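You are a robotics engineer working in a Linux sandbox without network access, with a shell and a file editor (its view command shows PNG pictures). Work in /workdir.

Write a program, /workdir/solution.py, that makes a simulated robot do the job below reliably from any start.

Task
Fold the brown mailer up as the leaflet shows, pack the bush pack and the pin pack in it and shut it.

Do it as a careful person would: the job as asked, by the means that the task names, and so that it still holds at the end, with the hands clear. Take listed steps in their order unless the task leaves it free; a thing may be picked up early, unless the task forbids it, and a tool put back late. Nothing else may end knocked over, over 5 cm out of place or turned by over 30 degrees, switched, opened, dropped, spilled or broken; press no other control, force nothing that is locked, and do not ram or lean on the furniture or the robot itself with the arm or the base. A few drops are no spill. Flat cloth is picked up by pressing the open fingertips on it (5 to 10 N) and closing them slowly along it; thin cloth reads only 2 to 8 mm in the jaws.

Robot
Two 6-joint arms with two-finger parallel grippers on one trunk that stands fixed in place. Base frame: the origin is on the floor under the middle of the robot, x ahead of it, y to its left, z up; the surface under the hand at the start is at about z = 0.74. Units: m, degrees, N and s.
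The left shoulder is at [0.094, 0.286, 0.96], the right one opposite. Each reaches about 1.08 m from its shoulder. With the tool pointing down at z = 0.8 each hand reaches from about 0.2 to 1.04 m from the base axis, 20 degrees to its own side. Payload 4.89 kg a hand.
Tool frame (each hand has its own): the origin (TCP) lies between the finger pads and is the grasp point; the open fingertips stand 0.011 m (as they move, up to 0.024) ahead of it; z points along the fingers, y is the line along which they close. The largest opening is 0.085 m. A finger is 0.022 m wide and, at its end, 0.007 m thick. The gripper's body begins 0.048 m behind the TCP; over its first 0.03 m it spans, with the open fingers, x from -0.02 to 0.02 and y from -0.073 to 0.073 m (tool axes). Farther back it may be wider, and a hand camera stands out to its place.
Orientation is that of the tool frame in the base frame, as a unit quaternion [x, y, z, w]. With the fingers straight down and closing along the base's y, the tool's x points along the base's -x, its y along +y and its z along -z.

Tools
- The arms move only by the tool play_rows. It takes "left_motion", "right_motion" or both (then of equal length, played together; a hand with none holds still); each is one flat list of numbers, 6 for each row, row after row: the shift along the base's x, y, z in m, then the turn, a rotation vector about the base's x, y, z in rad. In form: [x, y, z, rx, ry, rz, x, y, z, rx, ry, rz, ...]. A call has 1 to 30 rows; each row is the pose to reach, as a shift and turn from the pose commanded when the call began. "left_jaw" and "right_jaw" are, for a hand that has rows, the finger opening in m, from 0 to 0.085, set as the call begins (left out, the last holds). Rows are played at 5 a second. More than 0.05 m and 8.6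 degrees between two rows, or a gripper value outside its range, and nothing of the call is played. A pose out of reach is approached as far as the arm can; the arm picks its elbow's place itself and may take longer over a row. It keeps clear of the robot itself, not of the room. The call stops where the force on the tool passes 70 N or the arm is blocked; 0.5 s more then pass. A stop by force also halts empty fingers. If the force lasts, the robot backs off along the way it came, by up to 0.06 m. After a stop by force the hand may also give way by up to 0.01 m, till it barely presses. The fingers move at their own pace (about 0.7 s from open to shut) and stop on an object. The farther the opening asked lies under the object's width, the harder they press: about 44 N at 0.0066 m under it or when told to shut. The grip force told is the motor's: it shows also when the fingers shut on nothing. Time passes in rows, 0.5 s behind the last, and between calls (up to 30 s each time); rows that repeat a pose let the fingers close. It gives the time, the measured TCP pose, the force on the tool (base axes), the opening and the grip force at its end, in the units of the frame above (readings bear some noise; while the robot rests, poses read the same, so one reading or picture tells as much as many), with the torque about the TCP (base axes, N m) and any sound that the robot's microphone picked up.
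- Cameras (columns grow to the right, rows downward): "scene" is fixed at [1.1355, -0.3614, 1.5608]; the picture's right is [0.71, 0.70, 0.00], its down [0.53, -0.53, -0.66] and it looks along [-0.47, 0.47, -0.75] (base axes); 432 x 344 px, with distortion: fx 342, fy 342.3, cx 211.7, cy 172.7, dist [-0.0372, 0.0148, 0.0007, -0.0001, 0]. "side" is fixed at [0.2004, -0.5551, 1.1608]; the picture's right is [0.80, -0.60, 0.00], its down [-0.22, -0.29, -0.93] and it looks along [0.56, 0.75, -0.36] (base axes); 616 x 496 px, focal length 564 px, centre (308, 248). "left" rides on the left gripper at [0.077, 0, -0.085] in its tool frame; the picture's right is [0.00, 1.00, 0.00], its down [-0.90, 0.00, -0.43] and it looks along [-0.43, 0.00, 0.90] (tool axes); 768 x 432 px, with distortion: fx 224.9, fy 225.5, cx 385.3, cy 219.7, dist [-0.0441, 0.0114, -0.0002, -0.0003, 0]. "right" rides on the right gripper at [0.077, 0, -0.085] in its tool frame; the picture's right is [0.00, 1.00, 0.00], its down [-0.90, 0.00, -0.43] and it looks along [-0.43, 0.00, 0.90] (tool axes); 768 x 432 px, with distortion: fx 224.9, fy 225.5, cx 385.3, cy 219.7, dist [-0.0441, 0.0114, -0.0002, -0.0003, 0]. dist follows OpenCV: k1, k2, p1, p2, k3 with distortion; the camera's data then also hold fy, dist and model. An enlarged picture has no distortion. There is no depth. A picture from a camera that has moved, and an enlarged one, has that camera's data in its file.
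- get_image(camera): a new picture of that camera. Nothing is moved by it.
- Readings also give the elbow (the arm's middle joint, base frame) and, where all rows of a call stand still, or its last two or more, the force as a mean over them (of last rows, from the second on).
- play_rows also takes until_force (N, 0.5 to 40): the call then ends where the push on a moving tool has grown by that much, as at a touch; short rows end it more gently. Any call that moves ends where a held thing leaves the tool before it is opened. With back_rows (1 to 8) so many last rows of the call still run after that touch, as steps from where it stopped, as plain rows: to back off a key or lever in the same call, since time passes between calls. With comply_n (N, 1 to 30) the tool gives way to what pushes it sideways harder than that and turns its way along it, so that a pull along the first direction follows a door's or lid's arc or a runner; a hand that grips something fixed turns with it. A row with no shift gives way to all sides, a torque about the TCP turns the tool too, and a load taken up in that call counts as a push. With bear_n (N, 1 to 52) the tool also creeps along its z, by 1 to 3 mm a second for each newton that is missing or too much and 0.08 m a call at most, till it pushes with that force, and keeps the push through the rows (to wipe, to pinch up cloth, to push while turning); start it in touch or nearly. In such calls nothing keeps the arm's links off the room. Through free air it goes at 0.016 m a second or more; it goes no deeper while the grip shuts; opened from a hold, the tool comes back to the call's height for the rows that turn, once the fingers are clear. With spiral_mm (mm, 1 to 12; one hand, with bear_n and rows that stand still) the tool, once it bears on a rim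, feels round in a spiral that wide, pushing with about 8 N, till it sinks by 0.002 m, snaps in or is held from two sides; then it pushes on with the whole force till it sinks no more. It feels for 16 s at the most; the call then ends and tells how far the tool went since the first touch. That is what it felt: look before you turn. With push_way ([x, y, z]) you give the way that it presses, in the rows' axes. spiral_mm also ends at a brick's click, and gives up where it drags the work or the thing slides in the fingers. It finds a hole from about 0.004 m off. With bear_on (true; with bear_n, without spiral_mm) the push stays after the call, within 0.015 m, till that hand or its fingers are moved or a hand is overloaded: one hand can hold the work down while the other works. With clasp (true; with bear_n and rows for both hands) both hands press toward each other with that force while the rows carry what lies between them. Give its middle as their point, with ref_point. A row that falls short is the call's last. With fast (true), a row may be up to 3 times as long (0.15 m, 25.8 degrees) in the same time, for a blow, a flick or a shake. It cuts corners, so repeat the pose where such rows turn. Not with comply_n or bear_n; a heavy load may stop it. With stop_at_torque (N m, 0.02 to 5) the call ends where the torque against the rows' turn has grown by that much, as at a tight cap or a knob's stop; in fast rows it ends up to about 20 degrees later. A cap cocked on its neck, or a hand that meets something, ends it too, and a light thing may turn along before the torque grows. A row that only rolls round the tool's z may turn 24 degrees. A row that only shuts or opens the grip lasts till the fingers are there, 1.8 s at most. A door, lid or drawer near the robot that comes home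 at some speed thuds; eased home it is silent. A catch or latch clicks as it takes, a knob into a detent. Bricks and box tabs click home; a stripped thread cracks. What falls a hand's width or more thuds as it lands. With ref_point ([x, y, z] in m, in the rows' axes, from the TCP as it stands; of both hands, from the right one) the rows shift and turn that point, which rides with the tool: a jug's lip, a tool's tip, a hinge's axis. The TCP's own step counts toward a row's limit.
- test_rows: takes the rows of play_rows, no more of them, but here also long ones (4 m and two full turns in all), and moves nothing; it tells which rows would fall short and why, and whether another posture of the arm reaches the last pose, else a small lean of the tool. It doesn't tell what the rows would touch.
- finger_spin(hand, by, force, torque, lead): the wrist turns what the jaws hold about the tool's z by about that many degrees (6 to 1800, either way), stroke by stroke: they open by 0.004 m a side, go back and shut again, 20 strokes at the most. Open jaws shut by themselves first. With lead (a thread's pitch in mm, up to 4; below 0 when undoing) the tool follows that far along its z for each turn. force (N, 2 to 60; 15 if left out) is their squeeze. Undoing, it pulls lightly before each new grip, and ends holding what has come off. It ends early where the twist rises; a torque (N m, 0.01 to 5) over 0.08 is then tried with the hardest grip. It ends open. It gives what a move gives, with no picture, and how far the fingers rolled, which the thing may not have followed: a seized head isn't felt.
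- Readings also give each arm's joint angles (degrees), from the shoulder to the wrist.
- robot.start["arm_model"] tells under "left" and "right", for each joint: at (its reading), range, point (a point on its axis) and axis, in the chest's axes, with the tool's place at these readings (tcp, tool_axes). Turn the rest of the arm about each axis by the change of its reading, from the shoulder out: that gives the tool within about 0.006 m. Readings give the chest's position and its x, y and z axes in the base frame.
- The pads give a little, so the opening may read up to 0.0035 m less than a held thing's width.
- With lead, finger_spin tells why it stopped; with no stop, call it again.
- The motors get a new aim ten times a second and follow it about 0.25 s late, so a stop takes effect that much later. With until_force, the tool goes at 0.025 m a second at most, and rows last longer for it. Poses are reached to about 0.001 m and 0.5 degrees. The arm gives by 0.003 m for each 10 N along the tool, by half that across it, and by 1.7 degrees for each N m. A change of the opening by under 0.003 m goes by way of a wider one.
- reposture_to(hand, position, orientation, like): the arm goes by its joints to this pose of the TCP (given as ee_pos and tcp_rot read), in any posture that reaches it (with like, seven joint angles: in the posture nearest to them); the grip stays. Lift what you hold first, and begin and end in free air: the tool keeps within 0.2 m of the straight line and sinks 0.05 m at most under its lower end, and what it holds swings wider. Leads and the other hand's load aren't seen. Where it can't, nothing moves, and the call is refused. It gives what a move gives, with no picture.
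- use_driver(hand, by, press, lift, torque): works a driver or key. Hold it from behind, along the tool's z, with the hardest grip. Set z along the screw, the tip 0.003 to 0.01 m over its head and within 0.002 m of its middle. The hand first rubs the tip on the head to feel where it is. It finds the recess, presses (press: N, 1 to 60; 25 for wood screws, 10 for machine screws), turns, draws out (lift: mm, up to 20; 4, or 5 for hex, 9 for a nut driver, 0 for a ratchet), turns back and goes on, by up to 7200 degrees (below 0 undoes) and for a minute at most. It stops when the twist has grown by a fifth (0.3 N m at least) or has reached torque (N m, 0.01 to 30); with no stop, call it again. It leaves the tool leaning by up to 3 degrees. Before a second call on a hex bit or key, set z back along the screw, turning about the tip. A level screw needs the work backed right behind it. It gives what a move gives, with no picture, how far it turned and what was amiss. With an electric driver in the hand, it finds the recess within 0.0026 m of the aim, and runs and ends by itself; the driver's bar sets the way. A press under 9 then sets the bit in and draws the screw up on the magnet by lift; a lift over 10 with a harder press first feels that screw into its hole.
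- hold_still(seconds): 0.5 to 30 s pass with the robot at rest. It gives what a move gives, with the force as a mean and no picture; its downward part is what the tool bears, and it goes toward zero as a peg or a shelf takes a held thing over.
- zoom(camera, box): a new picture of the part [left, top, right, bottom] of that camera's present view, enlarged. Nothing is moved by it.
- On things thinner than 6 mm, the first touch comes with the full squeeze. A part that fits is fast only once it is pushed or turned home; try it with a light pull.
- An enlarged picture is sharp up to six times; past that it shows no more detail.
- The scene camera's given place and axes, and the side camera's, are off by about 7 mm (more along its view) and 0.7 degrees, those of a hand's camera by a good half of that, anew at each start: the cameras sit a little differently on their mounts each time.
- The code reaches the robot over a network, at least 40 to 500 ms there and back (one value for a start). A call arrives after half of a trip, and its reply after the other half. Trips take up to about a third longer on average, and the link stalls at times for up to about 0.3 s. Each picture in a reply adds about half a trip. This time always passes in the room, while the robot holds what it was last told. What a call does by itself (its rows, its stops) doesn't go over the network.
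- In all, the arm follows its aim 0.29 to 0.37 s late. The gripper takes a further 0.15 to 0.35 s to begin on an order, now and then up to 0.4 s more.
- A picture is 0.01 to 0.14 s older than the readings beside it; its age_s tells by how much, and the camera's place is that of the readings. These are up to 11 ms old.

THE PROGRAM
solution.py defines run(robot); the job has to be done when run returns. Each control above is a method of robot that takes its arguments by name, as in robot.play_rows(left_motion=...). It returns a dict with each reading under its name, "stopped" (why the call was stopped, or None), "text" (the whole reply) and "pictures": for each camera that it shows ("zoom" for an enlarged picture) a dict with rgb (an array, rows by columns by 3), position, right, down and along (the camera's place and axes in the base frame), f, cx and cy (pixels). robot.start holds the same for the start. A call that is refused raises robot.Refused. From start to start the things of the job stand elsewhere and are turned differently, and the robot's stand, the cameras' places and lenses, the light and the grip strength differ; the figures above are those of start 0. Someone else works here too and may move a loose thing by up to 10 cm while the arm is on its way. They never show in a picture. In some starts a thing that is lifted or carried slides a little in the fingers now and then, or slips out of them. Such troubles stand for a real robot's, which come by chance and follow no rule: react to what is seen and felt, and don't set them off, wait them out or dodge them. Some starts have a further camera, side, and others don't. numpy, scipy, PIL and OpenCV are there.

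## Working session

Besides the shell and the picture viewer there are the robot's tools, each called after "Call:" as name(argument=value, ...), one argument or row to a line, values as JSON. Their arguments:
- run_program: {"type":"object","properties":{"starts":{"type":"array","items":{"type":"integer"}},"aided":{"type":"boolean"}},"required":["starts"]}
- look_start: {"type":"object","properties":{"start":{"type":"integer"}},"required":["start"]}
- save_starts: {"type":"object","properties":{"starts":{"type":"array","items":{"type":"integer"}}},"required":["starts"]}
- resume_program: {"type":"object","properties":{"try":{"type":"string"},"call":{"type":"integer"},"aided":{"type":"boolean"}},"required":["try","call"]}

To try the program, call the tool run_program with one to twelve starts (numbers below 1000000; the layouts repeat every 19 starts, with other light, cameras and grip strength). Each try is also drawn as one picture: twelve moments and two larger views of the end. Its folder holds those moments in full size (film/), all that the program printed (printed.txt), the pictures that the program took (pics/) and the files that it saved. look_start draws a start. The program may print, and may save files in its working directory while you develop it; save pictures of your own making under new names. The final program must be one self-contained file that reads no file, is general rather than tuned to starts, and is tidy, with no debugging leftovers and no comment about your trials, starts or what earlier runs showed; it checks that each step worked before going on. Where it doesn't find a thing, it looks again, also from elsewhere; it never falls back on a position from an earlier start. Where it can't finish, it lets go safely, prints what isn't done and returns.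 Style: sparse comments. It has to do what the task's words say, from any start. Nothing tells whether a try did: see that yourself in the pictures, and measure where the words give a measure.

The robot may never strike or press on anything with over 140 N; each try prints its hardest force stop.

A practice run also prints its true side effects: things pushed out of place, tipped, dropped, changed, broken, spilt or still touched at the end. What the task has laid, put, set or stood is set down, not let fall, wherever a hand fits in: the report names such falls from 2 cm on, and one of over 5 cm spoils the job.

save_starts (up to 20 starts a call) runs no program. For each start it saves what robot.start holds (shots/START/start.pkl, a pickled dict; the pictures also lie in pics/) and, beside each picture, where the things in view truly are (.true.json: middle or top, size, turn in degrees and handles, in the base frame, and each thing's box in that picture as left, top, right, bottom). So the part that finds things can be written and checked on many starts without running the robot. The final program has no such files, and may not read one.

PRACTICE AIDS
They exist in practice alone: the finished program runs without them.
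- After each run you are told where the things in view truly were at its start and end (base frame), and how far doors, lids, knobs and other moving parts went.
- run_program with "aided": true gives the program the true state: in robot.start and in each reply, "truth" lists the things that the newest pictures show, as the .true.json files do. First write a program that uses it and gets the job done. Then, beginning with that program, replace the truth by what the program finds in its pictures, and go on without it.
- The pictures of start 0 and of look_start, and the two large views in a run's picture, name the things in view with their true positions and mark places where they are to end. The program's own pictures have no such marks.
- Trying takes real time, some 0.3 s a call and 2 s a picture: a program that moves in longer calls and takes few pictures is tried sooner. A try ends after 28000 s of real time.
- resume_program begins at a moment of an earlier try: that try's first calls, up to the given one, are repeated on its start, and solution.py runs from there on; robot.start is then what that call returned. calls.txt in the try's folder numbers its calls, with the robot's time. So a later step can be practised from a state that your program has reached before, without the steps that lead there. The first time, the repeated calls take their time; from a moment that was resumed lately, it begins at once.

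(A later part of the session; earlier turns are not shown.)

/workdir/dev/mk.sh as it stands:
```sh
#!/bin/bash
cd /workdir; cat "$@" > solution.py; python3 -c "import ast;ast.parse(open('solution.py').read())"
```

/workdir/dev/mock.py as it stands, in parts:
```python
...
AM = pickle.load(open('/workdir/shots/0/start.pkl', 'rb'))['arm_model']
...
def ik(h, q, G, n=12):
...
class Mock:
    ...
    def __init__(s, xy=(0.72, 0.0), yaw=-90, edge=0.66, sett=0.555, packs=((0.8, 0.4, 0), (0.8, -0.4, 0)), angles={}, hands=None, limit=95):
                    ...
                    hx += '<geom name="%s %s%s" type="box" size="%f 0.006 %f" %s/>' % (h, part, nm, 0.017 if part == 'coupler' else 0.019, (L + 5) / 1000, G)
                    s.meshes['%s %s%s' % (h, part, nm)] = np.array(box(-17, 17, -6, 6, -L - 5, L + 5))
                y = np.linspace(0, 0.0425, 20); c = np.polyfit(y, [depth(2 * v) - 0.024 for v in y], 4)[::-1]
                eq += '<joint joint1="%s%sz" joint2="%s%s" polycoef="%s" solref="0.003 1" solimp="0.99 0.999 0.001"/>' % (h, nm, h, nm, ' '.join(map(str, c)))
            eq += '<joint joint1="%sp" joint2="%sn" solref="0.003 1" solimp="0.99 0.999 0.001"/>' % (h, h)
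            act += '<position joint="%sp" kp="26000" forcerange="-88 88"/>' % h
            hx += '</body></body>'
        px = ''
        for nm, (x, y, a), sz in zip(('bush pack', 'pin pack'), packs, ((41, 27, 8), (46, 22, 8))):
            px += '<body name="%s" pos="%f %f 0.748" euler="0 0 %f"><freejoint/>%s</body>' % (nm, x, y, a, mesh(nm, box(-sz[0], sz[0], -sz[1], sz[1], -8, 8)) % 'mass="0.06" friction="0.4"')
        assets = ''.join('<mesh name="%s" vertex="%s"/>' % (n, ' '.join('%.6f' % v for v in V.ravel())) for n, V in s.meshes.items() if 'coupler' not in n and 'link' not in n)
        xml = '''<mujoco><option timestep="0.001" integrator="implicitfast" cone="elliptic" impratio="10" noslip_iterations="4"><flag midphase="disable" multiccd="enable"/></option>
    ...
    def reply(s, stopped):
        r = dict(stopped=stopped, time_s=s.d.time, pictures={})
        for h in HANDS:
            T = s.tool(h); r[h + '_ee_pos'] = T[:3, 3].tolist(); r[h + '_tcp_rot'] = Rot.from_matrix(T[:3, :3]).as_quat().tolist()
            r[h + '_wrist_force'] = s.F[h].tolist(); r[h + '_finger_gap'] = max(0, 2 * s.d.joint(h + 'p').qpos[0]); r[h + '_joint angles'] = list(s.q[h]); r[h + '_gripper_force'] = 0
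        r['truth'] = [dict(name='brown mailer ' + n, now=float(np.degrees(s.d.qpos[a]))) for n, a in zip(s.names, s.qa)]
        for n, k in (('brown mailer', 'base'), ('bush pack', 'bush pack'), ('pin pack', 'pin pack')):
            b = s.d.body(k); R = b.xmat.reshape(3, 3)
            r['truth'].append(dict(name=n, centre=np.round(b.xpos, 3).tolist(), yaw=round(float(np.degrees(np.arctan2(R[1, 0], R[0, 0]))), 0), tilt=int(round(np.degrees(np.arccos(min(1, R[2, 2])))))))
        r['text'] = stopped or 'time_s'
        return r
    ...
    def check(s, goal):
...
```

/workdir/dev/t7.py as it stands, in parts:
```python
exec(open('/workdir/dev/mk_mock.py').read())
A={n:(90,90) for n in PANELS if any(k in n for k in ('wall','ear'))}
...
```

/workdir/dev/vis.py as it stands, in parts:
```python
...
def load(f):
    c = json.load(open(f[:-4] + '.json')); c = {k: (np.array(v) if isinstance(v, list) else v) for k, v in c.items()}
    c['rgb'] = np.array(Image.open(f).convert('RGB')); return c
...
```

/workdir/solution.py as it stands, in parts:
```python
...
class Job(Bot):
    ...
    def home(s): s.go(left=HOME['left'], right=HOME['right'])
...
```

View /workdir/pics/s.png

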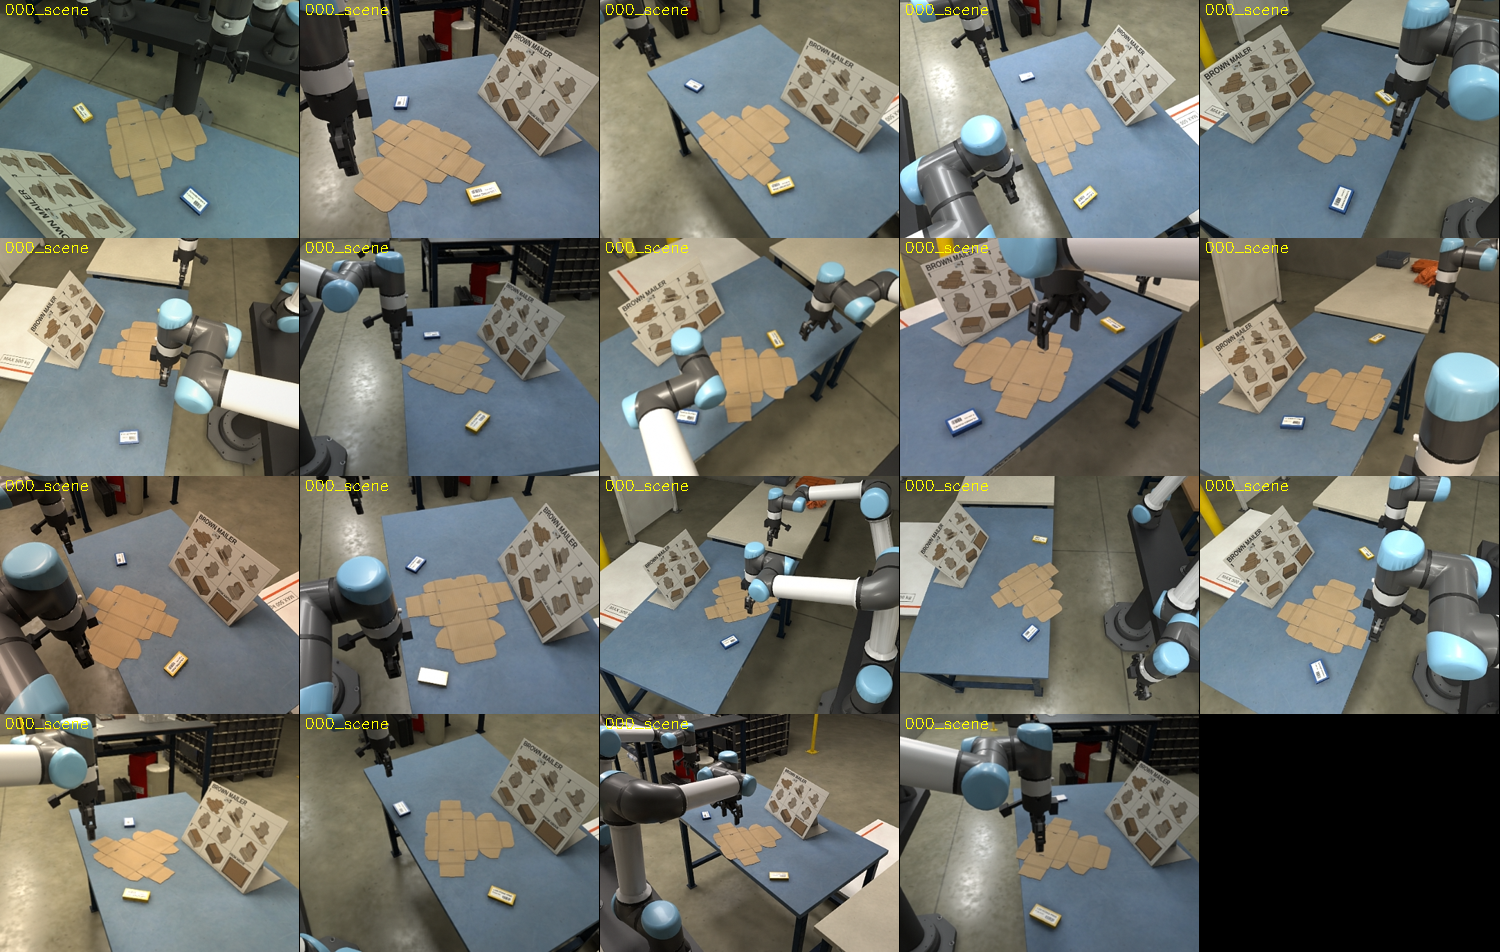

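```bash
mkdir -p /workdir/src && cd /workdir && cat > src/a_arms.py <<'E'
"""Folds the brown mailer, packs it and shuts it.

Poses are 4x4 matrices in the base frame (m). Places on the mailer are in mm in its own frame:
origin in the middle of its floor, X toward its right side wall, Y toward the lid, Z up.
"""
import re

import cv2
import numpy as np
from scipy.spatial.transform import Rotation

X, Y, Z = np.eye(3)
TABLE = 0.74
HANDS = ('left', 'right')
OTHER = {'left': 'right', 'right': 'left'}
SIDE = {'left': 1, 'right': -1}
DOWN = np.diag([-1.0, 1.0, -1.0])


class Trouble(Exception):
    pass


# ---------------------------------------------------------------- geometry

def unit(v):
    return np.asarray(v, float) / np.linalg.norm(v)


def cs(deg):
    return np.cos(np.radians(deg)), np.sin(np.radians(deg))


def span(a, b, step=8):
    return np.linspace(a, b, int(np.ceil(abs(b - a) / step)) + 1)


def rot(axis, deg):
    return Rotation.from_rotvec(unit(axis) * np.radians(deg)).as_matrix()


def pose(p, R=np.eye(3)):
    T = np.eye(4)
    T[:3, :3], T[:3, 3] = R, p
    return T


def on_table(x, y, yaw):
    return pose([x, y, TABLE], rot(Z, yaw))


def yaw_of(T):
    return np.degrees(np.arctan2(T[1, 0], T[0, 0]))


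def frame(z, x):
    z = unit(z)
    x = unit(np.asarray(x, float) - np.dot(x, z) * z)
    return np.column_stack([x, np.cross(z, x), z])


def turn(A, B):
    return Rotation.from_matrix(B[:3, :3] @ A[:3, :3].T).as_rotvec()


def apart(A, B):
    return np.linalg.norm(A[:3, 3] - B[:3, 3]), np.degrees(np.linalg.norm(turn(A, B)))


def blend(A, B, t):
    R = Rotation.from_rotvec(t * turn(A, B)).as_matrix() @ A[:3, :3]
    return pose(A[:3, 3] + t * (B[:3, 3] - A[:3, 3]), R)


def between(A, B, t):
    """Blends lean and roll separately, so that the wrist never rolls through its dead zone."""
    def split(T):
        axis = np.cross(-Z, T[:3, 2])
        lean = axis / max(np.linalg.norm(axis), 1e-9) * np.arccos(np.clip(-T[2, 2], -1, 1))
        return np.r_[T[:3, 3], lean, yaw_of(Rotation.from_rotvec(-lean).as_matrix() @ T[:3, :3] @ DOWN)]
    p = (1 - t) * split(A) + t * split(B)
    return pose(p[:3], Rotation.from_rotvec(p[3:6]).as_matrix() @ rot(Z, p[6]) @ DOWN)


def point(M, p):
    return M[:3, :3] @ np.r_[p, 0][:3] / 1000 + M[:3, 3]


def lift(T, mm):
    return pose([0, 0, mm / 1000]) @ T


def shift(M, T, mm):
    return pose(M[:3, :3] @ mm / 1000) @ T


def tip_depth(gap):
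    return np.sqrt(57.5 ** 2 - (gap / 2 - 5.7) ** 2) - 33.2


def tool(M, tip, up, camera, gap=0, touch=None, y=0):
    """The TCP pose that puts the fingertips at tip; with touch, their corner meets a face with that normal."""
    R = frame(-np.asarray(up, float), camera)
    reach = np.array([0, y, tip_depth(gap)])
    if touch is not None:
        reach[:2] -= np.array([10, 6.5]) * np.tanh(6 * (R.T @ touch)[:2])
    return M @ pose((np.asarray(tip, float) - R @ reach) / 1000, R)


def viewpoint(target, offset, roll=0):
    """The TCP pose from which the hand camera, at target + offset, sees the target beside the fingers."""
    R = frame(-np.asarray(offset, float), rot(Z, roll) @ -X) @ rot(Y, 8)
    return pose(np.add(target, offset) - R @ [0.077, 0, -0.085], R)


def reach(hand, p):
    return np.hypot(p[0] - 0.06, p[1] - 0.42 * SIDE[hand])


HOME = {h: pose([0.55, 0.36 * SIDE[h], 1.03], DOWN) for h in HANDS}


# ---------------------------------------------------------------- arms

class Arms:
    def __init__(self, robot):
        self.robot = robot
        self.last = robot.start
        self.aim = {h: self.at(h) for h in HANDS}
        self.heard = ''

    def at(self, hand):
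        return pose(self.last[hand + '_ee_pos'], Rotation.from_quat(self.last[hand + '_tcp_rot']).as_matrix())

    def force(self, hand):
        return np.array(self.last[hand + '_wrist_force'])

    def gap(self, hand):
        return 1000 * self.last[hand + '_finger_gap']

    def wait(self, seconds):
        self.last = self.robot.hold_still(seconds=seconds)

    def play(self, rows, jaws, options):
        """Plays up to 30 rows; returns how many are done with, or None after a wanted touch."""
        args = {h + '_jaw': gap / 1000 for h, gap in jaws.items()}
        for h, poses in rows.items():
            steps = [np.r_[T[:3, 3] - self.aim[h][:3, 3], turn(self.aim[h], T)] for T in poses]
            args[h + '_motion'] = np.round(np.ravel(steps), 6).tolist()
        self.last = self.robot.play_rows(**args, **options)
        text, count = self.last['text'], len(next(iter(rows.values())))
        self.heard += ' '.join(line for line in text.split('\n') if 'heard' in line)
        if not self.last['stopped']:
            self.aim.update({h: poses[-1] for h, poses in rows.items()})
            return count
        for h, poses in rows.items():
            way, here = [self.aim[h]] + poses, self.at(h)
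            passed = [blend(A, B, t) for A, B in zip(way, way[1:]) for t in np.linspace(0, 1, 21)]
            self.aim[h] = min(passed, key=lambda T: np.dot(apart(T, here), [1, 0.001]))
        row = re.search(r'row (\d+)', text)
        if 'left the tool' in text and row:
            return min(int(row.group(1)), count) - 1
        if 'until_force' in options and 'changed by as much' in text:
            return None
        self.aim.update({h: self.at(h) for h in rows})
        raise Trouble('a move was stopped: %s' % self.last['stopped'])

    def go(self, paths, jaws=None, step=40, turn_step=8, hold=0, **options):
        """Moves the hands together through their poses, by at most step mm and turn_step degrees a row."""
        jaws = jaws or {}
        paths = {h: p if isinstance(p, list) else [p] for h, p in paths.items()}
        while True:
            legs = max(len(p) for p in paths.values())
            ways = {h: [self.aim[h]] + p + p[-1:] * (legs - len(p)) for h, p in paths.items()}
            rows = {h: [] for h in ways}
            for i in range(legs):
                count = 1
                for way in ways.values():
                    leg = [between(way[i], way[i + 1], t) for t in np.linspace(0, 1, 7)]
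                    length, angle = 6 * np.max([apart(A, B) for A, B in zip(leg, leg[1:])], 0)
                    count = max(count, int(np.ceil(max(1000 * length / step, angle / turn_step) - 1e-6)))
                for h, way in ways.items():
                    rows[h] += [between(way[i], way[i + 1], (j + 1) / count) for j in range(count)]
            rows = {h: r + r[-1:] * hold for h, r in rows.items()}
            done = self.play({h: r[:30] for h, r in rows.items()}, jaws, options)
            if done is None:
                return
            paths, jaws, hold = {h: r[done:] for h, r in rows.items()}, {}, 0
            if not all(paths.values()):
                return

    def move(self, hand, path, jaw=None, **options):
        self.go({hand: path}, {} if jaw is None else {hand: jaw}, **options)

    def jaw(self, hand, gap, rows=4):
        self.move(hand, [self.aim[hand]] * rows, gap)
E
cat > src/c_job.py <<'E'


# ---------------------------------------------------------------- the job

MIDDLE = (0, 48)
PRESS_SPOTS = [(0, 235), (0, 165), (30, 235), (30, -80), (-30, -80)] + [
    (k * x, y) for k in (1, -1) for x, y in ((181, 0), (117, 0), (106, 76), (106, -76), (98, 163))]
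WIDTH = {'pin pack': 44, 'bush pack': 54}


def along(angle):
    """The direction of the lid, or of its flap, at that angle forward of upright."""
    c, s = cs(angle)
    return np.array([0, -s, c])


def on_lid(angle, r=99.4):
    return np.array([0, 51.5, 59.6]) + r * along(angle)


class Moves(Arms):
    """Single hand movements on the mailer at self.M. The left hand works at its -X side, the right at +X."""

    def press(self, hand, T, gap, sink=7, high=60):
        self.move(hand, [lift(T, high), lift(T, 8)], gap)
        self.move(hand, lift(T, -sink), step=4, hold=1)

    def slide(self, goal, spots):
        M = self.M
        base = blend(M, goal, 0.5)[:3, :3].T
        grips = {h: tool(np.eye(4), [*p, 3], base @ [-0.1, 0.3 * SIDE[h], 1], base @ -X, touch=Z)
                 for h, p in spots.items()}

        def path(*stations):
            return {h: [lift(T @ grip, z) for T, z in stations] for h, grip in grips.items()}
        self.go(path((M, 50), (M, 8)), dict.fromkeys(grips, 0))
        self.go(path((M, -4.5)), step=4, hold=1)
        self.go(path(*[(blend(M, goal, t), -4.5) for t in np.linspace(0.1, 1, 10)]), step=12, turn_step=5, hold=1)
        self.go(path((goal, 50)), step=20)
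        self.M = goal

    def carry(self, hand, goal):
        """Takes the blank by its upright lid flap and slides it to the goal."""
        grip = tool(np.eye(4), [0, 55, 185], Z, -X, 3)
        M, T = self.M, self.M @ grip
        self.move(hand, lift(T, 70), 85)
        self.move(hand, T, step=20)
        self.jaw(hand, 0, 5)
        self.move(hand, [lift(blend(M, goal, t) @ grip, 1) for t in np.linspace(0.1, 1, 10)],
                  step=20, turn_step=6, hold=1)
        self.jaw(hand, 60, 3)
        self.move(hand, lift(self.aim[hand], 70))
        self.M = goal

    def overbend(self, arc, start, top, away):
        """The left hand folds a wall well past upright, so that it springs back to upright."""
        self.move('left', [arc(a) for a in span(start, 143, 5)], step=10, hold=1)
        self.move('left', [arc((143 + top) / 2), lift(arc(top), -12)], step=3)
        self.wait(8)
        self.move('left', arc(143), step=4)
        self.move('left', [arc(a) for a in np.r_[span(143, 100), span(96, 80, 2), 70, 65]])
        holder = self.aim['right']
        self.go({'left': [arc(65, 40), lift(arc(65, 70), 60), lift(arc(65, 70), 170)],
                 'right': [lift(holder, 30), shift(self.M, holder, away), lift(shift(self.M, holder, away), 110)]})

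    def back_wall(self):
        M = self.M

        def at(a, r, x, tilt, slant, back):
            c, s = cs(a)
            u, out = np.array([0, c, s]), np.array([0, s, -c])
            up = unit(-X * cs(tilt)[0] + out * cs(tilt)[1] + slant * u)
            return tool(M, np.array([x, 51.5, 1.5]) + r * u + 1.5 * out + back * up, up, out, touch=out)

        def wing(a, back=0):
            return at(a, 112, np.interp(a, [0, 50], [-98, -76]), np.interp(a, [0, 90], [-24, 32]),
                      np.interp(a, [0, 50], [-0.15, 0.5]), back)

        def wall(a, back=0):
            return at(a, 49, np.interp(a, [70, 125], [-60, -22]), np.interp(a, [36, 143], [10, 60]),
                      np.interp(a, [36, 143], [0.9, 0.4]), back)
        holder, under = tool(M, [20, -20, 3], Z, -Y, 75), lift(wing(0), -24)
        outside = shift(M, under, [-45, 0, 0])
        self.move('left', [lift(outside, 90), outside, under], 0)
        self.press('right', holder, 75)
        self.move('left', [wing(a) for a in span(0, 88, 5)], step=15, hold=1)
        self.move('left', [wing(a) for a in span(88, 30)] + [wing(30, 30), wall(30, 40), wall(30)])
        self.move('right', [lift(holder, 20), lift(holder, 50)], step=20)
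        self.press('right', tool(M, [15, -98, 3], [0, -0.8, 1], -Y, 75, touch=Z), 75, high=50)
        self.overbend(wall, 30, 153, [0, -40, 100])

    def front_wall(self):
        M = self.M

        def wall(a, back=0):
            c, s = cs(a)
            u, out = np.array([0, -c, s]), np.array([0, -s, -c])
            c, s = cs(np.interp(a, [0, 70, 146], [35, 42, 75]))
            up = unit([np.interp(a, [0, 90], [0, -0.45]), -c, s])
            tip = np.array([np.interp(a, [70, 130], [62, 45]), -51.5, 1.5]) + 49 * u + 1.5 * out + back * up
            return tool(M, tip, up, [0, -s, -c], touch=out)
        self.press('right', tool(M, [146, 12, 3], [0, -0.27, 1], -Y, 85, touch=Z), 85, sink=10, high=130)
        under = lift(wall(0), -18)
        outside = shift(M, under, [0, -30, 0])
        self.move('left', [lift(outside, 90), outside, under], 0)
        self.overbend(wall, 0, 150, [30, -20, 130])

    def pinch_front(self, hand):
        sx = -SIDE[hand]
        T = tool(self.M, [sx * 48, -51.5, 36], [sx * 0.35, 0, 1], sx * X, 3)
        self.move(hand, [lift(T, 110), lift(T, 45)], 40)
        self.move(hand, T, step=15)
        self.jaw(hand, 0)

    def leave_front(self, hand):
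        T = self.aim[hand]
        self.jaw(hand, 40, 3)
        self.move(hand, [lift(T, 60), lift(T, 130), HOME[hand]])

    def drag(self, hand, goal):
        self.move(hand, goal @ np.linalg.inv(self.M) @ self.aim[hand], step=15, hold=1)
        self.M = goal

    def ear(self, hand, sy, top=156):
        M, sx = self.M, -SIDE[hand]

        def arc(a):
            c, s = cs(a)
            u, out = np.array([sx * c, -sy * s, 0]), np.array([sx * s, sy * c, 0])
            up = [sx, -0.25 * np.clip((a - 30) / 60, 0, 1) * (sy > 0), 0.75]
            return tool(M, np.array([sx * 85, sy * 51.5, 20]) + 36 * u + 1.5 * out, up, -Y, touch=out)

        def clear(T):
            return shift(M, T, [sx * 50, 0, 20])
        self.move(hand, [lift(clear(arc(-60)), 70), clear(arc(-60)), arc(-60)], 0)
        self.move(hand, [arc(a) for a in span(-60, top)], hold=1)
        self.wait(5)
        self.move(hand, [arc(a) for a in np.r_[span(top, 100, 10), span(96, 76, 4)]]
                  + [clear(arc(76)), lift(clear(arc(76)), 70)])

    def nudge_back_wall(self, hand):
        sx = -SIDE[hand]

        def at(x, y):
            return tool(self.M, [sx * x, y, 118], [sx, 0, 0.7], -Y, touch=Y)
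        self.move(hand, [at(170, 20), at(170, 100), at(110, 100)], 0)
        self.move(hand, at(110, 36), step=8, hold=1)
        self.move(hand, at(110, 62), step=3)
        self.move(hand, [at(110, 75), at(170, 75)])

    def raise_side(self, hand):
        M, sx = self.M, -SIDE[hand]

        def at(outer, inner):
            k = outer + inner
            u = [np.array([sx * cs(a)[0], 0, cs(a)[1]]) for a in (outer, outer + inner / 2, k)]
            out = np.array([sx * cs(k)[1], 0, -cs(k)[0]])
            tip = np.array([sx * 88, np.interp(k, [40, 120], [-36, -10]), 1.5])
            tip += 58 * u[0] + 7 * u[1] + 40 * u[2] + 1.5 * out
            az, el = cs(np.interp(k, [0, 90, 180], [65, 35, 15])), cs(np.interp(k, [0, 90, 180], [22, 30, 55]))
            up = [sx * az[0] * el[0], -az[1] * el[0], el[1]]
            return tool(M, tip, up, -Y - Z * np.interp(k, [0, 90], [1, 0]), touch=out)
        under = lift(at(0, 0), -22)
        outside = shift(M, under, [0, -35, 0])
        self.move(hand, [lift(outside, 70), outside, under], 0)
        self.move(hand, [at(a, 0) for a in span(0, 88, 4)], hold=1)
        self.move(hand, [at(90, a) for a in span(0, 100, 6)], hold=1)
        self.move(hand, [at(90, 60), at(90, 20), at(70, 20), at(50, 20), at(35, 20)])

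    def roll_side(self, hand):
        """Forks the creased side, rolls its inner wall down into the box and squeezes the tab into the slot."""
        M, sx = self.M, -SIDE[hand]

        def fork(a, elevation):
            c, s = cs(a)
            up = np.array([sx * cs(elevation)[0], -0.12, cs(elevation)[1]])
            outer_finger = np.sign(frame(-up, -Y)[:, 1] @ (sx * X - Z))
            tip = [sx * (88 + 48 * c + 1.5 * s), -8, 1.5 + 48 * s - 1.5 * c]
            return tool(M, tip, up, -Y, 38, y=19 * outer_finger)

        def upright(x, z, gap):
            return tool(M, [sx * x, -8, z], [0, -0.12, 1], -Y, gap)
        self.move(hand, [shift(M, fork(35, 28), [sx * 40, 0, 15]), fork(35, 28)], 38)
        self.move(hand, [fork(a, 28 + (a - 35) * 0.3) for a in span(35, 90, 5)], hold=1)
        self.move(hand, [fork(90, e) for e in span(45, 88, 5)], hold=1)
        self.move(hand, upright(71, 11, 38), step=5, hold=1)
        self.move(hand, [upright(79, 11, 24)] * 3, 24)
        self.move(hand, [upright(85, z, 10) for z in (11, 12, 13, 14, 15, 15)], 7)
        thickness = self.gap(hand)
        self.jaw(hand, 24, 3)
        self.move(hand, upright(85, 80, 24), step=20)
        self.move(hand, [upright(84, 80, 0)] * 3 + [upright(84, 66, 0)], 0)
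        self.move(hand, upright(84, 53.5, 0), step=3, hold=2)
        self.move(hand, upright(84, 130, 0))
        return thickness

    def wing(self, hand):
        M, sx = self.M, -SIDE[hand]
        up = np.array([sx, 0, 0.75])
        front_finger = np.sign(frame(-up, Z)[:, 1] @ -Y)

        def arc(a):
            c, s = cs(a)
            out, r = np.array([sx * s, c, 0]), np.interp(a, [50, 90], [40, 33])
            tip = np.array([sx * (77 + r * c), 52.5 - r * s, 112]) + 1.5 * out
            return tool(M, tip, up, Z, 40, touch=out, y=20 * front_finger)

        def jaws(x, y, gap):
            return tool(M, [sx * x, y, 106], up, Z, gap)
        start = shift(M, arc(-20), [sx * 50, 0, 20])
        self.move(hand, [lift(start, 90), start, arc(-20)], 40)
        self.move(hand, [arc(a) for a in span(-20, 90)] + [jaws(55, 42, 40)], step=12, hold=1)
        self.move(hand, [jaws(55, 48, 12)] * 4, 12)
        self.wait(3)
        self.move(hand, [jaws(55, 42, 40)] * 4, 40)
        self.move(hand, jaws(95, 42, 40), step=8)
        self.move(hand, [jaws(150, 42, 40), lift(jaws(170, 42, 40), 100)])

    def pinch_side(self, hand):
        def at(out, gap):
            return tool(self.M, np.array([-SIDE[hand] * 85, -22, 38]) + out * along(24), along(24), -Y, gap)
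        self.move(hand, [at(110, 32), at(40, 32)], 32)
        self.move(hand, at(0, 32), step=15)
        self.move(hand, [at(0, 10)] * 4, 0)

    def leave_side(self, hand):
        T = self.aim[hand]
        self.jaw(hand, 32, 3)
        self.move(hand, [T @ pose([0, 0, -0.05]), T @ pose([0, 0, -0.1])])

    def tuck_flap(self, hand):
        sx = -SIDE[hand]

        def fork(lid, flap, gap=3, out=0):
            u = along(lid + flap)
            return tool(self.M, on_lid(lid) + sx * 15 * X + (18 + out) * u, u, sx * X, gap)
        self.move(hand, [lift(fork(-8, 24, 50), 70), fork(-8, 24, 50)], 50)
        self.move(hand, [fork(-8, 24)] * 4, 0)
        self.move(hand, [fork(-8 - 44 * t, 24 + 76 * t) for t in np.linspace(0, 1, 20)], hold=10)
        self.move(hand, [fork(-52 + 24 * t, 100 - 48 * t) for t in np.linspace(0, 1, 12)], hold=1)
        self.move(hand, [fork(-28, 53, 30)] * 3, 30)
        self.move(hand, fork(-28, 53, 30, 60))

    def lid_forward(self, hand):
        sx = -SIDE[hand]

        def at(a, x=55):
            out = along(a - 90)
            return tool(self.M, on_lid(a, 85) + sx * x * X + 1.5 * out, [sx, 0, 0.7], -Y, touch=out)
        self.move(hand, [lift(at(-50, 130), 100), at(-50, 130), at(-50)], 0)
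        self.move(hand, [at(a) for a in span(-50, 25, 6)], hold=1)
        self.move(hand, [at(a) for a in span(25, -15, 4)] + [at(-15, 130), lift(at(-15, 130), 120)])

    def backstop(self, hand):
        sx = -SIDE[hand]

        def at(x, y, z):
            return tool(self.M, [sx * x, y, z], [sx, 0.4, 0.8], -Y, touch=Y)
        self.move(hand, [shift(self.M, self.aim[hand], [sx * 90, 0, 0]), at(150, 75, 70), at(25, 75, 28)], 0)
        self.move(hand, at(25, 53, 28), step=6)

    def shut(self, hand, rest):
        """Keeps the flap bent between the open jaws while they bring the lid down, then presses the lid home."""
        M, sx, other = self.M, -SIDE[hand], OTHER[hand]
        lean = max(rest, 0)

        def push(flap):
            tip = on_lid(rest) + 38 * along(rest + flap) + 1.5 * along(rest + flap - 90) - 25 * along(lean + 90)
            return tool(M, tip - sx * 10 * X, along(lean), sx * X, 50)

        def straddle(lid, flap, tilt):
            corner = on_lid(lid) + 1.5 * (along(lid - 90) + along(lid + flap - 90)) / (1 + cs(flap)[0])
            legs = np.column_stack([along(lid), along(lid + flap)])[1:]
            r = np.linalg.solve(legs, 34 * along(tilt + 90)[1:])[0]
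            return tool(M, corner - r * along(lid) + 17 * along(tilt + 90) - sx * 10 * X, along(tilt), sx * X, 34)

        def above(y, z, gap):
            return tool(M, [-sx * 10, y, z], Z, sx * X, gap)
        self.move(hand, [lift(push(25), 60), push(25)], 50)
        self.move(hand, [push(a) for a in span(25, 110, 6)], hold=1)
        self.move(hand, [straddle(rest, 120, lean)] * 4, 34)
        self.leave_side(other)
        self.backstop(other)
        self.move(hand, [straddle(a, 120, np.interp(a, [rest, 62], [lean, 35])) for a in span(rest, 62, 3)], hold=1)
        self.move(hand, [straddle(62 + 10 * t, 120 - 20 * t, 35 - 35 * t) for t in np.linspace(0, 1, 11)], hold=1)
        self.move(hand, [above(-45, 82, 60)] * 3, 60)
        self.move(hand, above(-45, 60, 60), step=4, hold=1)
        self.move(hand, above(-45, 85, 60), step=10)
        self.move(hand, [above(-35, 85, 0)] * 4, 0)
        self.move(hand, above(-35, 56, 0), step=4, hold=10)
        self.move(hand, above(-35, 70, 0), step=3)
        T = self.aim[other]
        self.go({hand: [above(-35, 120, 0), above(-35, 200, 0)],
                 other: [shift(M, T, [0, 30, 0]), shift(M, T, [-sx * 60, 30, 150])]})

    def put_in(self, hand, width, floor):
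        """Carries the held pack low to the box, over its front corner, and sets it down inside."""
        M, sx = self.M, -SIDE[hand]
        camera = X * np.sign(self.aim[hand][:3, 0] @ M[:3, 0] or 1)

        def at(x, y, z):
            return tool(M, [sx * x, y, z], Z, camera, width)
        self.move(hand, [lift(self.aim[hand], 15), at(175, -35, 22)], step=30, turn_step=6)
        self.move(hand, [at(165, -35, 80), at(0, -35, 80), at(0, -8, 74), at(0, 0, floor + 27)], step=25, hold=1)
        self.move(hand, at(0, 0, floor + 5), step=2, until_force=4)
        self.jaw(hand, width + 8, 3)
        self.move(hand, [at(0, -4, 65), at(0, -35, 90), at(60, -70, 200)], step=25)
E
cat > src/d_aided.py <<'E'


class Job(Moves):
    def look(self, hands=HANDS, target=None):
        target = self.M[:3, 3] + [0.02, 0, 0.03] if target is None else target
        self.photos({h: viewpoint(target, [-0.10, 0.16 * SIDE[h], 0.30]) for h in hands})
        self.M = self.true('brown mailer', self.M)

    def photos(self, poses):
        self.go(poses, dict.fromkeys(poses, 85), hold=2)
        for h in poses:
            self.aim[h] = self.at(h)
            self.picture(h)

    def can_slide(self, goal, spots):
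        for t in np.linspace(0, 1, 5):
            at = {h: point(blend(self.M, goal, t), p) for h, p in spots.items()}
            if any(p[0] < self.edge + 0.025 or reach(h, p) > 0.9 for h, p in at.items()):
                return False
            if len(at) == 2 and at['left'][1] - at['right'][1] < 0.17:
                return False
        return point(goal, MIDDLE)[0] > self.edge + 0.03

    def steer(self, goal, hub):
        def about_hub(R):
            return pose(hub - point(pose([0, 0, 0], R), MIDDLE), R)
        pairs = [{'left': p, 'right': q} for p in PRESS_SPOTS for q in PRESS_SPOTS if np.hypot(*np.subtract(p, q)) > 230]
        pairs.sort(key=lambda d: -np.hypot(*np.subtract(*d.values())))
        singles = [{h: p} for p in [(0, 0), (0, 80), (0, -80), (117, 0), (-117, 0), (0, 160)] for h in HANDS]
        for _ in range(12):
            R = self.M[:3, :3]
            distance, angle = apart(self.M, goal)
            if distance < 0.006 and angle < 3:
                return
            way = np.sign(turn(self.M, goal)[2])
            moves = [(goal, pairs)] + [(about_hub(rot(Z, way * a) @ R), pairs) for a in np.arange(min(angle, 70), 10, -5)]
            if np.linalg.norm(point(self.M, MIDDLE) - hub) > 0.06 and angle > 15:
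                moves = []
            moves.append((about_hub(R), singles))
            self.slide(*next((T, p) for T, choices in moves for p in choices if self.can_slide(T, p)))
            self.look(target=point(self.M, MIDDLE))

    def pick(self, hand, name):
        P = self.true(name)
        self.photos({hand: viewpoint(P[:3, 3], [-0.06, 0.02 * SIDE[hand], 0.22])})
        for _ in range(4):
            P = self.true(name)
            grip = tool(P, [0, 0, 7], Z, -X * np.sign(P[0, 0] or 1), WIDTH[name])
            self.photos({hand: lift(grip, 45)})
            if apart(P, self.true(name))[0] < 0.003:
                break
        self.move(hand, lift(grip, 25), WIDTH[name] + 26)
        self.move(hand, grip, step=15)
        self.jaw(hand, 0)

    def work(self):
        self.M = self.true('brown mailer')
        edge = self.edge = self.true_edge()
        self.photos({h: viewpoint([0.75, 0.2 * SIDE[h], TABLE], [-0.15, 0.1 * SIDE[h], 0.36]) for h in HANDS})
        for h in HANDS:
            k, middle = SIDE[h], point(self.M, MIDDLE)
            self.move(OTHER[h], HOME[OTHER[h]])
            for offset, roll in (([-0.05, 0.05 * k, 0.27], 70 * k), ([-0.10, 0.16 * k, 0.30], 0), ([-0.16, -0.03 * k, 0.24], -70 * k)):
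                self.photos({h: viewpoint(middle, offset, roll)})
            self.move(h, HOME[h])
        flat = on_table(edge + 0.048, np.interp(edge, [0.5, 0.55, 0.6, 0.65, 0.7], [-0.2, -0.18, -0.14, -0.07, -0.04]), 0)
        hub = np.array([edge + 0.105, point(flat, MIDDLE)[1], TABLE])
        self.M = self.true('brown mailer', self.M)
        start = point(self.M, MIDDLE)
        zones = [(hub, 0.3), (np.array([edge + 0.06, 0, TABLE]), 0.33), (np.array([edge + 0.11, 0.08, TABLE]), 0.25)]
        zones += [(hub + t * (start - hub), 0.29) for t in (0.25, 0.5, 0.75, 1)]
        def free(p): return all(np.hypot(*(p - c)[:2]) > r for c, r in zones)
        for name in WIDTH:
            P = self.true(name); h = 'left' if P[1, 3] > start[1] else 'right'
            if free(P[:3, 3]): continue
            spots = [np.array([x, SIDE[h] * y, TABLE]) for x in np.arange(edge + 0.1, edge + 0.31, 0.02) for y in np.arange(0.3, 0.53, 0.02)]
            spots = [p for p in spots if free(p) and reach(h, p) < 0.86 and p[1] > -0.43] or [max(spots, key=lambda p: min(np.hypot(*(p - c)[:2]) - r for c, r in zones))]
            p = min(spots, key=lambda p: np.linalg.norm(p - P[:3, 3]))
            self.pick(h, name)
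            T = self.aim[h]; G = pose([p[0], p[1], T[2, 3]], T[:3, :3])
            self.move(h, [lift(T, 12), lift(G, 12), lift(G, 0.5)], step=25, hold=1)
            self.jaw(h, WIDTH[name] + 26, 3)
            self.move(h, [lift(G, 60), HOME[h]])
        self.look(target=start)
        self.steer(flat, hub)
        self.back_wall(); self.look()
        self.move('left', HOME['left'])
        self.carry('right', on_table(edge + 0.075, 0, -90)); self.look()
        self.front_wall(); self.look()
        self.move('right', HOME['right'])
        self.pinch_front('left'); self.drag('left', on_table(edge + 0.019, 0, -90)); self.look(['right'])
        self.ear('right', 1); self.ear('right', -1); self.look(['right'])
        self.pinch_front('right'); self.leave_front('left'); self.look(['left'])
        self.ear('left', 1); self.ear('left', -1); self.nudge_back_wall('left'); self.look(['left'])
        self.raise_side('left'); self.roll_side('left'); self.look(['left'])
        self.pinch_front('left'); self.leave_front('right'); self.look(['right'])
        self.raise_side('right'); self.roll_side('right'); self.look(['right'])
        self.drag('left', on_table(min(edge + 0.11, 0.775), 0.08, -90)); self.look(['right'])
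        self.wing('right'); self.look(['right'])
        self.pinch_side('right'); self.leave_front('left'); self.look(['left'])
        self.wing('left'); self.look(['left'])
        self.tuck_flap('left'); self.move('left', HOME['left']); self.leave_side('right'); self.look()
        for name, h, floor in (('pin pack', 'right', 3), ('bush pack', 'left', 19)):
            self.move(OTHER[h], HOME[OTHER[h]])
            self.pick(h, name); self.put_in(h, WIDTH[name], floor); self.look()
        self.move('left', HOME['left'])
        self.pinch_side('right'); self.lid_forward('left'); self.look(['left'])
        self.shut('left', self.known['lid']['now'])
        self.look(); self.go(HOME)
E
cat > src/log.py <<'E'


import sys, json
EDGES = {0:.55,1:.55,2:.6,3:.6,4:.65,5:.55,6:.55,7:.65,8:.65,9:.55,10:.55,11:.6,12:.6,13:.6,14:.65,15:.6,16:.55,17:.6,18:.7}
STARTS = {0:(0.783,0.286),1:(0.737,0.139),2:(0.786,0.031),3:(0.713,0.04),4:(0.786,-0.015),5:(0.735,0.006),6:(0.71,0.037),7:(0.767,0.016),8:(0.758,0.027),9:(0.802,0.097),10:(0.757,-0.049),11:(0.783,-0.166),12:(0.788,-0.073),13:(0.788,0.138),14:(0.777,-0.059),15:(0.757,0.074),16:(0.804,0.004),17:(0.775,-0.006),18:(0.848,0.08)}
class Tap:
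    def __init__(s, robot):
        s.r = robot; s.start = robot.start; s.Refused = robot.Refused; s.n = 0; s.known = {}; s.job = None; s.st = None
        s.f = open('log.txt', 'w'); s.g = open('looks.jsonl', 'w'); s.note(robot.start)
    def note(s, r):
        s.now = {t['name'].replace('brown mailer ', ''): t for t in r.get('truth', [])}; s.known.update(s.now)
    def where(s):
        f = sys._getframe(2); names = []
        while f:
            if f.f_code.co_name not in ('play', 'go', 'move', 'jaw', 'wait', 'call', 'run', 'work', 'where', '<lambda>', '<dictcomp>', '<listcomp>') and f.f_code.co_filename == sys._getframe().f_code.co_filename: names.append(f.f_code.co_name)
            f = f.f_back
        return '/'.join(names[::-1][-2:])
    def __getattr__(s, name):
        def call(**kw):
            r = getattr(s.r, name)(**kw); s.n += 1; s.note(r); j = s.job; w = s.where()
            M = getattr(j, 'M', None); M = np.eye(4) if M is None else M
            if name in ('get_image', 'zoom'):
                s.g.write(json.dumps(dict(call=s.n, camera=kw['camera'], M=M.tolist(), known={k: {q: v[q] for q in ('centre', 'yaw', 'tilt', 'now') if q in v} for k, v in s.known.items()}, fresh=list(s.now), tool=j.at(kw['camera']).tolist(), angles=getattr(j, 'angles', None), where=w)) + '\n'); s.g.flush()
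            f = lambda v, d=0: ','.join('%.*f' % (d, x) for x in v)
            ang = ' '.join('%s=%.0f' % (''.join(x[0] for x in k.split()), v['now']) for k, v in sorted(s.now.items()) if 'now' in v and abs(v['now']) > 0.5)
            out = '%d %.0fs %s: %s' % (s.n, r.get('time_s', -1), w if name == 'play_rows' else w + '*' + name[:4], ang)
            for k in ('brown mailer', 'pin pack', 'bush pack'):
                m = s.now.get(k); st = m and (m['centre'], m['yaw'], m.get('tilt'))
                if m and st != s.__dict__.get(k): out += ' %s%s %s t%s' % (k[:3], *st); s.__dict__[k] = st
            Mi = np.linalg.inv(M)
            for h in HANDS:
                if h + '_motion' in kw or name == 'hold_still':
                    out += ' |%s p%s F%s g%.1f' % (h[0], f(1000 * (Mi @ np.r_[r[h + '_ee_pos'], 1])[:3], 1), f(Mi[:3, :3] @ r[h + '_wrist_force'], 1), 1000 * r[h + '_finger_gap'])
                    if h + '_motion' in kw: out += ' e' + f(1000 * Mi[:3, :3] @ (r[h + '_ee_pos'] - j.aim[h][:3, 3] - kw[h + '_motion'][-6:-3]), 1)
            extra = [l for l in r['text'].split('\n') if not l.startswith(('left_', 'right_', 'chest', 'time_s', 'left joints', 'right joints'))] if name in ('play_rows', 'hold_still') else []
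            s.f.write(out + ' ' + ' '.join('!! ' + x for x in extra if x) + '\n'); s.f.flush()
            return r
        return call
E
cat > src/e_aided.py <<'E'
class Dev(Job):
    def true(self, name, old=None):
        t = self.known.get(name)
        if t is None: return old
        return on_table(t['centre'][0], t['centre'][1], t['yaw'])
    def true_edge(self):
        return EDGES[min(STARTS, key=lambda k: np.hypot(*(STARTS[k] - self.M[:2, 3])))]
    def picture(self, h): return self.robot.get_image(camera=h)['pictures'][h]
def run(robot):
    tap = Tap(robot); j = tap.job = Dev(tap); j.known = tap.known
    try: j.work()
    except Trouble as e: print('trouble', e)
E
dev/mk.sh src/a_arms.py src/c_job.py src/d_aided.py src/log.py src/e_aided.py
cat > dev/k2.py <<'E'
import sys,json,glob,os; sys.path.insert(0,'/workdir/dev'); os.chdir('/tmp')
import mock; from mock import ik,AM,Mock
exec(open('/workdir/solution.py').read())
class Kin:
    Refused=mock.Refused
    def __init__(s,k):
        s.edge=EDGES[k]; s.cmd={h:HOME[h].copy() for h in HANDS}; s.q={h:ik(h,AM[h]['at'],HOME[h],50)[0] for h in HANDS}; s.warn=set(); s.log={}; s.rows=0; s.calls=0; s.pics=0
        T={}
        for f in glob.glob(f'/workdir/shots/{k}/pics/*.true.json'):
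            d=json.load(open(f)); T.update({t['name']:t for t in (d if isinstance(d,list) else d['things'])})
        s.T=[T[n] for n in ('brown mailer','pin pack','bush pack')]+[dict(name='lid',now=3)]; s.start=s.reply(); s.jaw={}
    def reply(s):
        r=dict(stopped=None,text='',time_s=0,truth=s.T,pictures={'left':0,'right':0})
        for h in HANDS: r[h+'_ee_pos']=s.cmd[h][:3,3]; r[h+'_tcp_rot']=Rotation.from_matrix(s.cmd[h][:3,:3]).as_quat(); r[h+'_finger_gap']=0; r[h+'_wrist_force']=[0,0,0]
        return r
    def hold_still(s,seconds): s.rows+=5*seconds; return s.reply()
    def get_image(s,camera):
        s.pics+=1; M=s.job.M; s.T[0]=dict(name='brown mailer',centre=M[:3,3].tolist(),yaw=yaw_of(M)); return s.reply()
    def play_rows(s,left_motion=None,right_motion=None,**k):
        rows={h:np.reshape(v,(-1,6)) for h,v in zip(HANDS,(left_motion,right_motion)) if v is not None}; C={h:s.cmd[h].copy() for h in rows}; s.calls+=1
        for i in range(len(next(iter(rows.values())))):
            for h in rows:
                T=pose(C[h][:3,3]+rows[h][i,:3],Rotation.from_rotvec(rows[h][i,3:]).as_matrix()@C[h][:3,:3]); d,a=apart(T,s.cmd[h]); assert d<=0.05 and a<=8.6,(d,a); s.cmd[h]=T
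            Mock.check(s,{h:s.cmd[h] for h in rows}); s.rows+=1
        if s.warn: s.log.setdefault(s.tap.where(),set()).update(s.warn); s.warn=set()
        return s.reply()
for k in map(int,sys.argv[1:]):
    r=Kin(k); tap=r.tap=Tap(r); j=r.job=tap.job=Dev(tap); j.known=tap.known
    j.work(); print(k,r.edge,'calls',r.calls,'pics',r.pics,'t',int(r.rows/5+r.calls*0.8),r.log)
E
python3 dev/k2.py 0 8 14 18 11 9
```

```text
0 0.55 calls 236 pics 54 t 666 {'photos': {'!REACH-right', '!arms<-10', '!low-right', '!arms<0', '!lim3-right', '!arms<20'}, '': {'!arms<-20', '!arms<0', '!lim3-right'}, 'steer/slide': {'!arms<20'}, 'raise_side': {'!REACH-right', '!lim3-left', '!lim3-right', '!REACH-left', '!lim4-right', '!lim4-left'}}
8 0.65 calls 217 pics 48 t 620 {'shut': {'!lim3-right'}}
14 0.65 calls 217 pics 48 t 622 {'shut': {'!lim3-right'}}
18 0.7 calls 225 pics 50 t 631 {'carry': {'!REACH-right', '!lim3-right'}, 'shut/backstop': {'!lim3-right'}, 'shut': {'!REACH-right', '!lim3-right'}, 'look/photos': {'!lim3-right'}}
11 0.6 calls 212 pics 46 t 608 {'raise_side': {'!REACH-right', '!REACH-left', '!lim4-right', '!lim4-left'}}
9 0.55 calls 208 pics 44 t 600 {'photos': {'!arms<20'}, 'raise_side': {'!REACH-right', '!lim3-left', '!lim3-right', '!REACH-left', '!lim4-right', '!lim4-left'}}
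```

```bash
cd /workdir && cat > dev/k3.py <<'E'
import sys; sys.argv=sys.argv[:1]
exec(open('/workdir/dev/k2.py').read())
import itertools
def test(edge,y,h,fn):
    r=Kin(0); r.edge=edge; tap=r.tap=Tap(r); j=r.job=tap.job=Dev(tap); j.known=tap.known; j.M=on_table(edge+0.019,y,-90)
    Q=[]; o=Mock.check
    def ck(s,g): o(s,g); Q.append(np.r_[s.q[h],ik(h,s.q[h],g.get(h,s.cmd[h]),1)[1]*1000])
    Mock.check=ck; j.look([h]); fn(j,h); Mock.check=o; return r.log,np.array(Q)
np.set_printoptions(precision=0,suppress=True,linewidth=200)
print(np.array(AM['left']['range']).T)
for edge in (0.55,0.6,0.65):
    log,Q=test(edge,0,'left',lambda j,h:j.raise_side(h)); print(edge,log); print(Q[8:50:5])
E
python3 dev/k3.py; grep -n "Kin\|edge in" dev/t[1-4].py | head
```

```text
[[-170.  -95.    0.    2.  -66. -170. -175.]
 [ 170.  112.    0.  164.  273.  170.  175.]]
0.55 {'raise_side': {'!REACH-left', '!lim3-left', '!lim4-left'}}
[[  5.   6.   0. 121. 147.  64.  10.   0.]
 [ -2.  54.   0. 150. 262.  64.   7.   0.]
 [ -4.  76.   0. 138. 273.  64.   7.  31.]
 [ -7.  67.   0. 143. 270.  55.   8.   0.]
 [ -7.  57.   0. 145. 258.  50.  13.   0.]
 [ -5.  45.   0. 144. 240.  47.  20.   0.]
 [ -2.  39.   0. 140. 225.  45.  30.   0.]
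 [  1.  36.   0. 136. 215.  45.  33.   0.]
 [  5.  30.   0. 131. 193.  49.  26.   0.]]
0.6 {'raise_side': {'!REACH-left', '!lim4-left'}}
[[  5.  13.   0. 103. 129.  63.  10.   0.]
 [ -0.  36.   0. 142. 228.  65.   8.   0.]
 [ -3.  74.   0. 130. 270.  64.   7.   0.]
 [ -6.  64.   0. 136. 262.  57.   9.   0.]
 [ -6.  55.   0. 138. 250.  52.  12.   0.]
 [ -5.  46.   0. 137. 236.  48.  19.   0.]
 [ -2.  40.   0. 133. 221.  46.  28.   0.]
 [  0.  39.   0. 130. 213.  45.  35.   0.]
 [  3.  34.   0. 124. 192.  48.  27.   0.]]
0.65 {}
[[  5.  19.   0.  95. 127.  63.  10.   0.]
 [ -0.  37.   0. 135. 222.  65.   8.   0.]
 [ -3.  72.   0. 124. 261.  65.   7.   0.]
 [ -5.  62.   0. 129. 253.  58.   9.   0.]
 [ -5.  54.   0. 131. 242.  52.  13.   0.]
 [ -4.  47.   0. 130. 229.  49.  20.   0.]
 [ -2.  42.   0. 125. 215.  46.  28.   0.]
 [  0.  41.   0. 122. 208.  45.  35.   0.]
 [  3.  37.   0. 116. 187.  48.  26.   0.]]
```

```bash
cd /workdir && python3 - <<'E'
s=open('src/c_job.py').read()
s=s.replace("""        M, sx = self.M, -SIDE[hand]

        def at(outer, inner):""","""        M, sx = self.M, -SIDE[hand]
        ahead = np.interp(M[0, 3], [0.57, 0.67], [38, 62])

        def at(outer, inner):""").replace("[65, 35, 15]","[ahead, 35, 15]")
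s=s.replace("""        self.move(hand, lift(T, 70), 85)
        self.move(hand, T, step=20)""","""        self.move(hand, lift(T, 55), 85)
        self.move(hand, T, step=20)""").replace("self.move(hand, lift(self.aim[hand], 70))","self.move(hand, lift(self.aim[hand], 45))")
s=s.replace("other: [shift(M, T, [0, 30, 0]), shift(M, T, [-sx * 60, 30, 150])]})","other: [shift(M, T, [-sx * 130, 12, 40]), shift(M, T, [-sx * 150, -60, 150])]})")
open('src/c_job.py','w').write(s)
s=open('src/d_aided.py').read()
s=s.replace("on_table(edge + 0.075, 0, -90)","on_table(min(edge + 0.075, 0.745), 0, -90)")
s=s.replace("""            self.move(OTHER[h], HOME[OTHER[h]])
            for offset""","""            middle[1] = np.clip(middle[1], -0.1, 0.1)
            self.move(OTHER[h], HOME[OTHER[h]])
            for offset""")
open('src/d_aided.py','w').write(s)
s=open('src/a_arms.py').read()
s=s.replace("[0.55, 0.36 * SIDE[h], 1.03]","[0.55, 0.4 * SIDE[h], 1.03]")
open('src/a_arms.py','w').write(s)
E
cat > dev/mka.sh <<'E'
cd /workdir; dev/mk.sh src/a_arms.py src/c_job.py src/d_aided.py src/log.py src/e_aided.py
E
sh dev/mka.sh; python3 dev/k2.py 0 1 2 3 4 5 6 7 9 10 11 12 15 16 18
```

```text
0 0.55 calls 236 pics 54 t 667 {'steer/slide': {'!arms<20'}, 'raise_side': {'!lim3-right', '!lim3-left'}}
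1 0.55 calls 222 pics 48 t 634 {'steer/slide': {'!arms<20'}, 'raise_side': {'!lim3-right', '!lim3-left'}}
2 0.6 calls 230 pics 52 t 648 {}
3 0.6 calls 217 pics 48 t 621 {}
4 0.65 calls 214 pics 48 t 615 {}
5 0.55 calls 220 pics 48 t 625 {'steer/slide': {'!arms<0', '!arms<10'}, 'raise_side': {'!lim3-right', '!lim3-left'}}
6 0.55 calls 225 pics 50 t 636 {'raise_side': {'!lim3-right', '!lim3-left'}}
7 0.65 calls 217 pics 48 t 620 {}
9 0.55 calls 208 pics 44 t 602 {'raise_side': {'!lim3-right', '!lim3-left'}}
10 0.55 calls 222 pics 50 t 632 {'raise_side': {'!lim3-right', '!lim3-left'}}
11 0.6 calls 212 pics 46 t 610 {}
12 0.6 calls 230 pics 52 t 646 {}
15 0.6 calls 217 pics 48 t 624 {}
16 0.55 calls 230 pics 52 t 648 {'raise_side': {'!lim3-right', '!lim3-left'}}
18 0.7 calls 225 pics 50 t 632 {'shut/backstop': {'!lim3-right'}}
```

```bash
cd /workdir && sed -i "s/at\['left'\]\[1\] - at\['right'\]\[1\] < 0.17/at['left'][1] - at['right'][1] < 0.21/" src/d_aided.py && sh dev/mka.sh; python3 dev/k2.py 0 1 5 6 10 16 18 | cut -c1-120
```

```text
0 0.55 calls 236 pics 54 t 667 {'steer/slide': {'!arms<20'}, 'raise_side': {'!lim3-right', '!lim3-left'}}
1 0.55 calls 222 pics 48 t 634 {'steer/slide': {'!arms<20'}, 'raise_side': {'!lim3-right', '!lim3-left'}}
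5 0.55 calls 220 pics 48 t 625 {'steer/slide': {'!arms<0', '!arms<10'}, 'raise_side': {'!lim3-right', '!lim3-left'}}
6 0.55 calls 230 pics 52 t 647 {'raise_side': {'!lim3-right', '!lim3-left'}}
10 0.55 calls 227 pics 52 t 641 {'raise_side': {'!lim3-right', '!lim3-left'}}
16 0.55 calls 230 pics 52 t 649 {'raise_side': {'!lim3-right', '!lim3-left'}}
18 0.7 calls 225 pics 50 t 632 {'shut/backstop': {'!lim3-right'}}
```

```bash
cd /workdir && python3 - <<'E'
s=open('src/c_job.py').read()
s=s.replace("        self.go(path((M, 50), (M, 8)), dict.fromkeys(grips, 0))","        self.go({**HOME, **path((M, 120), (M, 8))}, dict.fromkeys(grips, 0))")
open('src/c_job.py','w').write(s)
E
sed -i "s/at\['left'\]\[1\] - at\['right'\]\[1\] < 0.21/at['left'][1] - at['right'][1] < 0.18/" src/d_aided.py && sh dev/mka.sh; python3 dev/k2.py 0 1 5 6 10 16 | cut -c1-120
```

```text
0 0.55 calls 236 pics 54 t 668 {'raise_side': {'!lim3-right', '!lim3-left'}}
1 0.55 calls 222 pics 48 t 635 {'raise_side': {'!lim3-right', '!lim3-left'}}
5 0.55 calls 220 pics 48 t 626 {'raise_side': {'!lim3-right', '!lim3-left'}}
6 0.55 calls 225 pics 50 t 637 {'raise_side': {'!lim3-right', '!lim3-left'}}
10 0.55 calls 222 pics 50 t 633 {'raise_side': {'!lim3-right', '!lim3-left'}}
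16 0.55 calls 230 pics 52 t 649 {'raise_side': {'!lim3-right', '!lim3-left'}}
```

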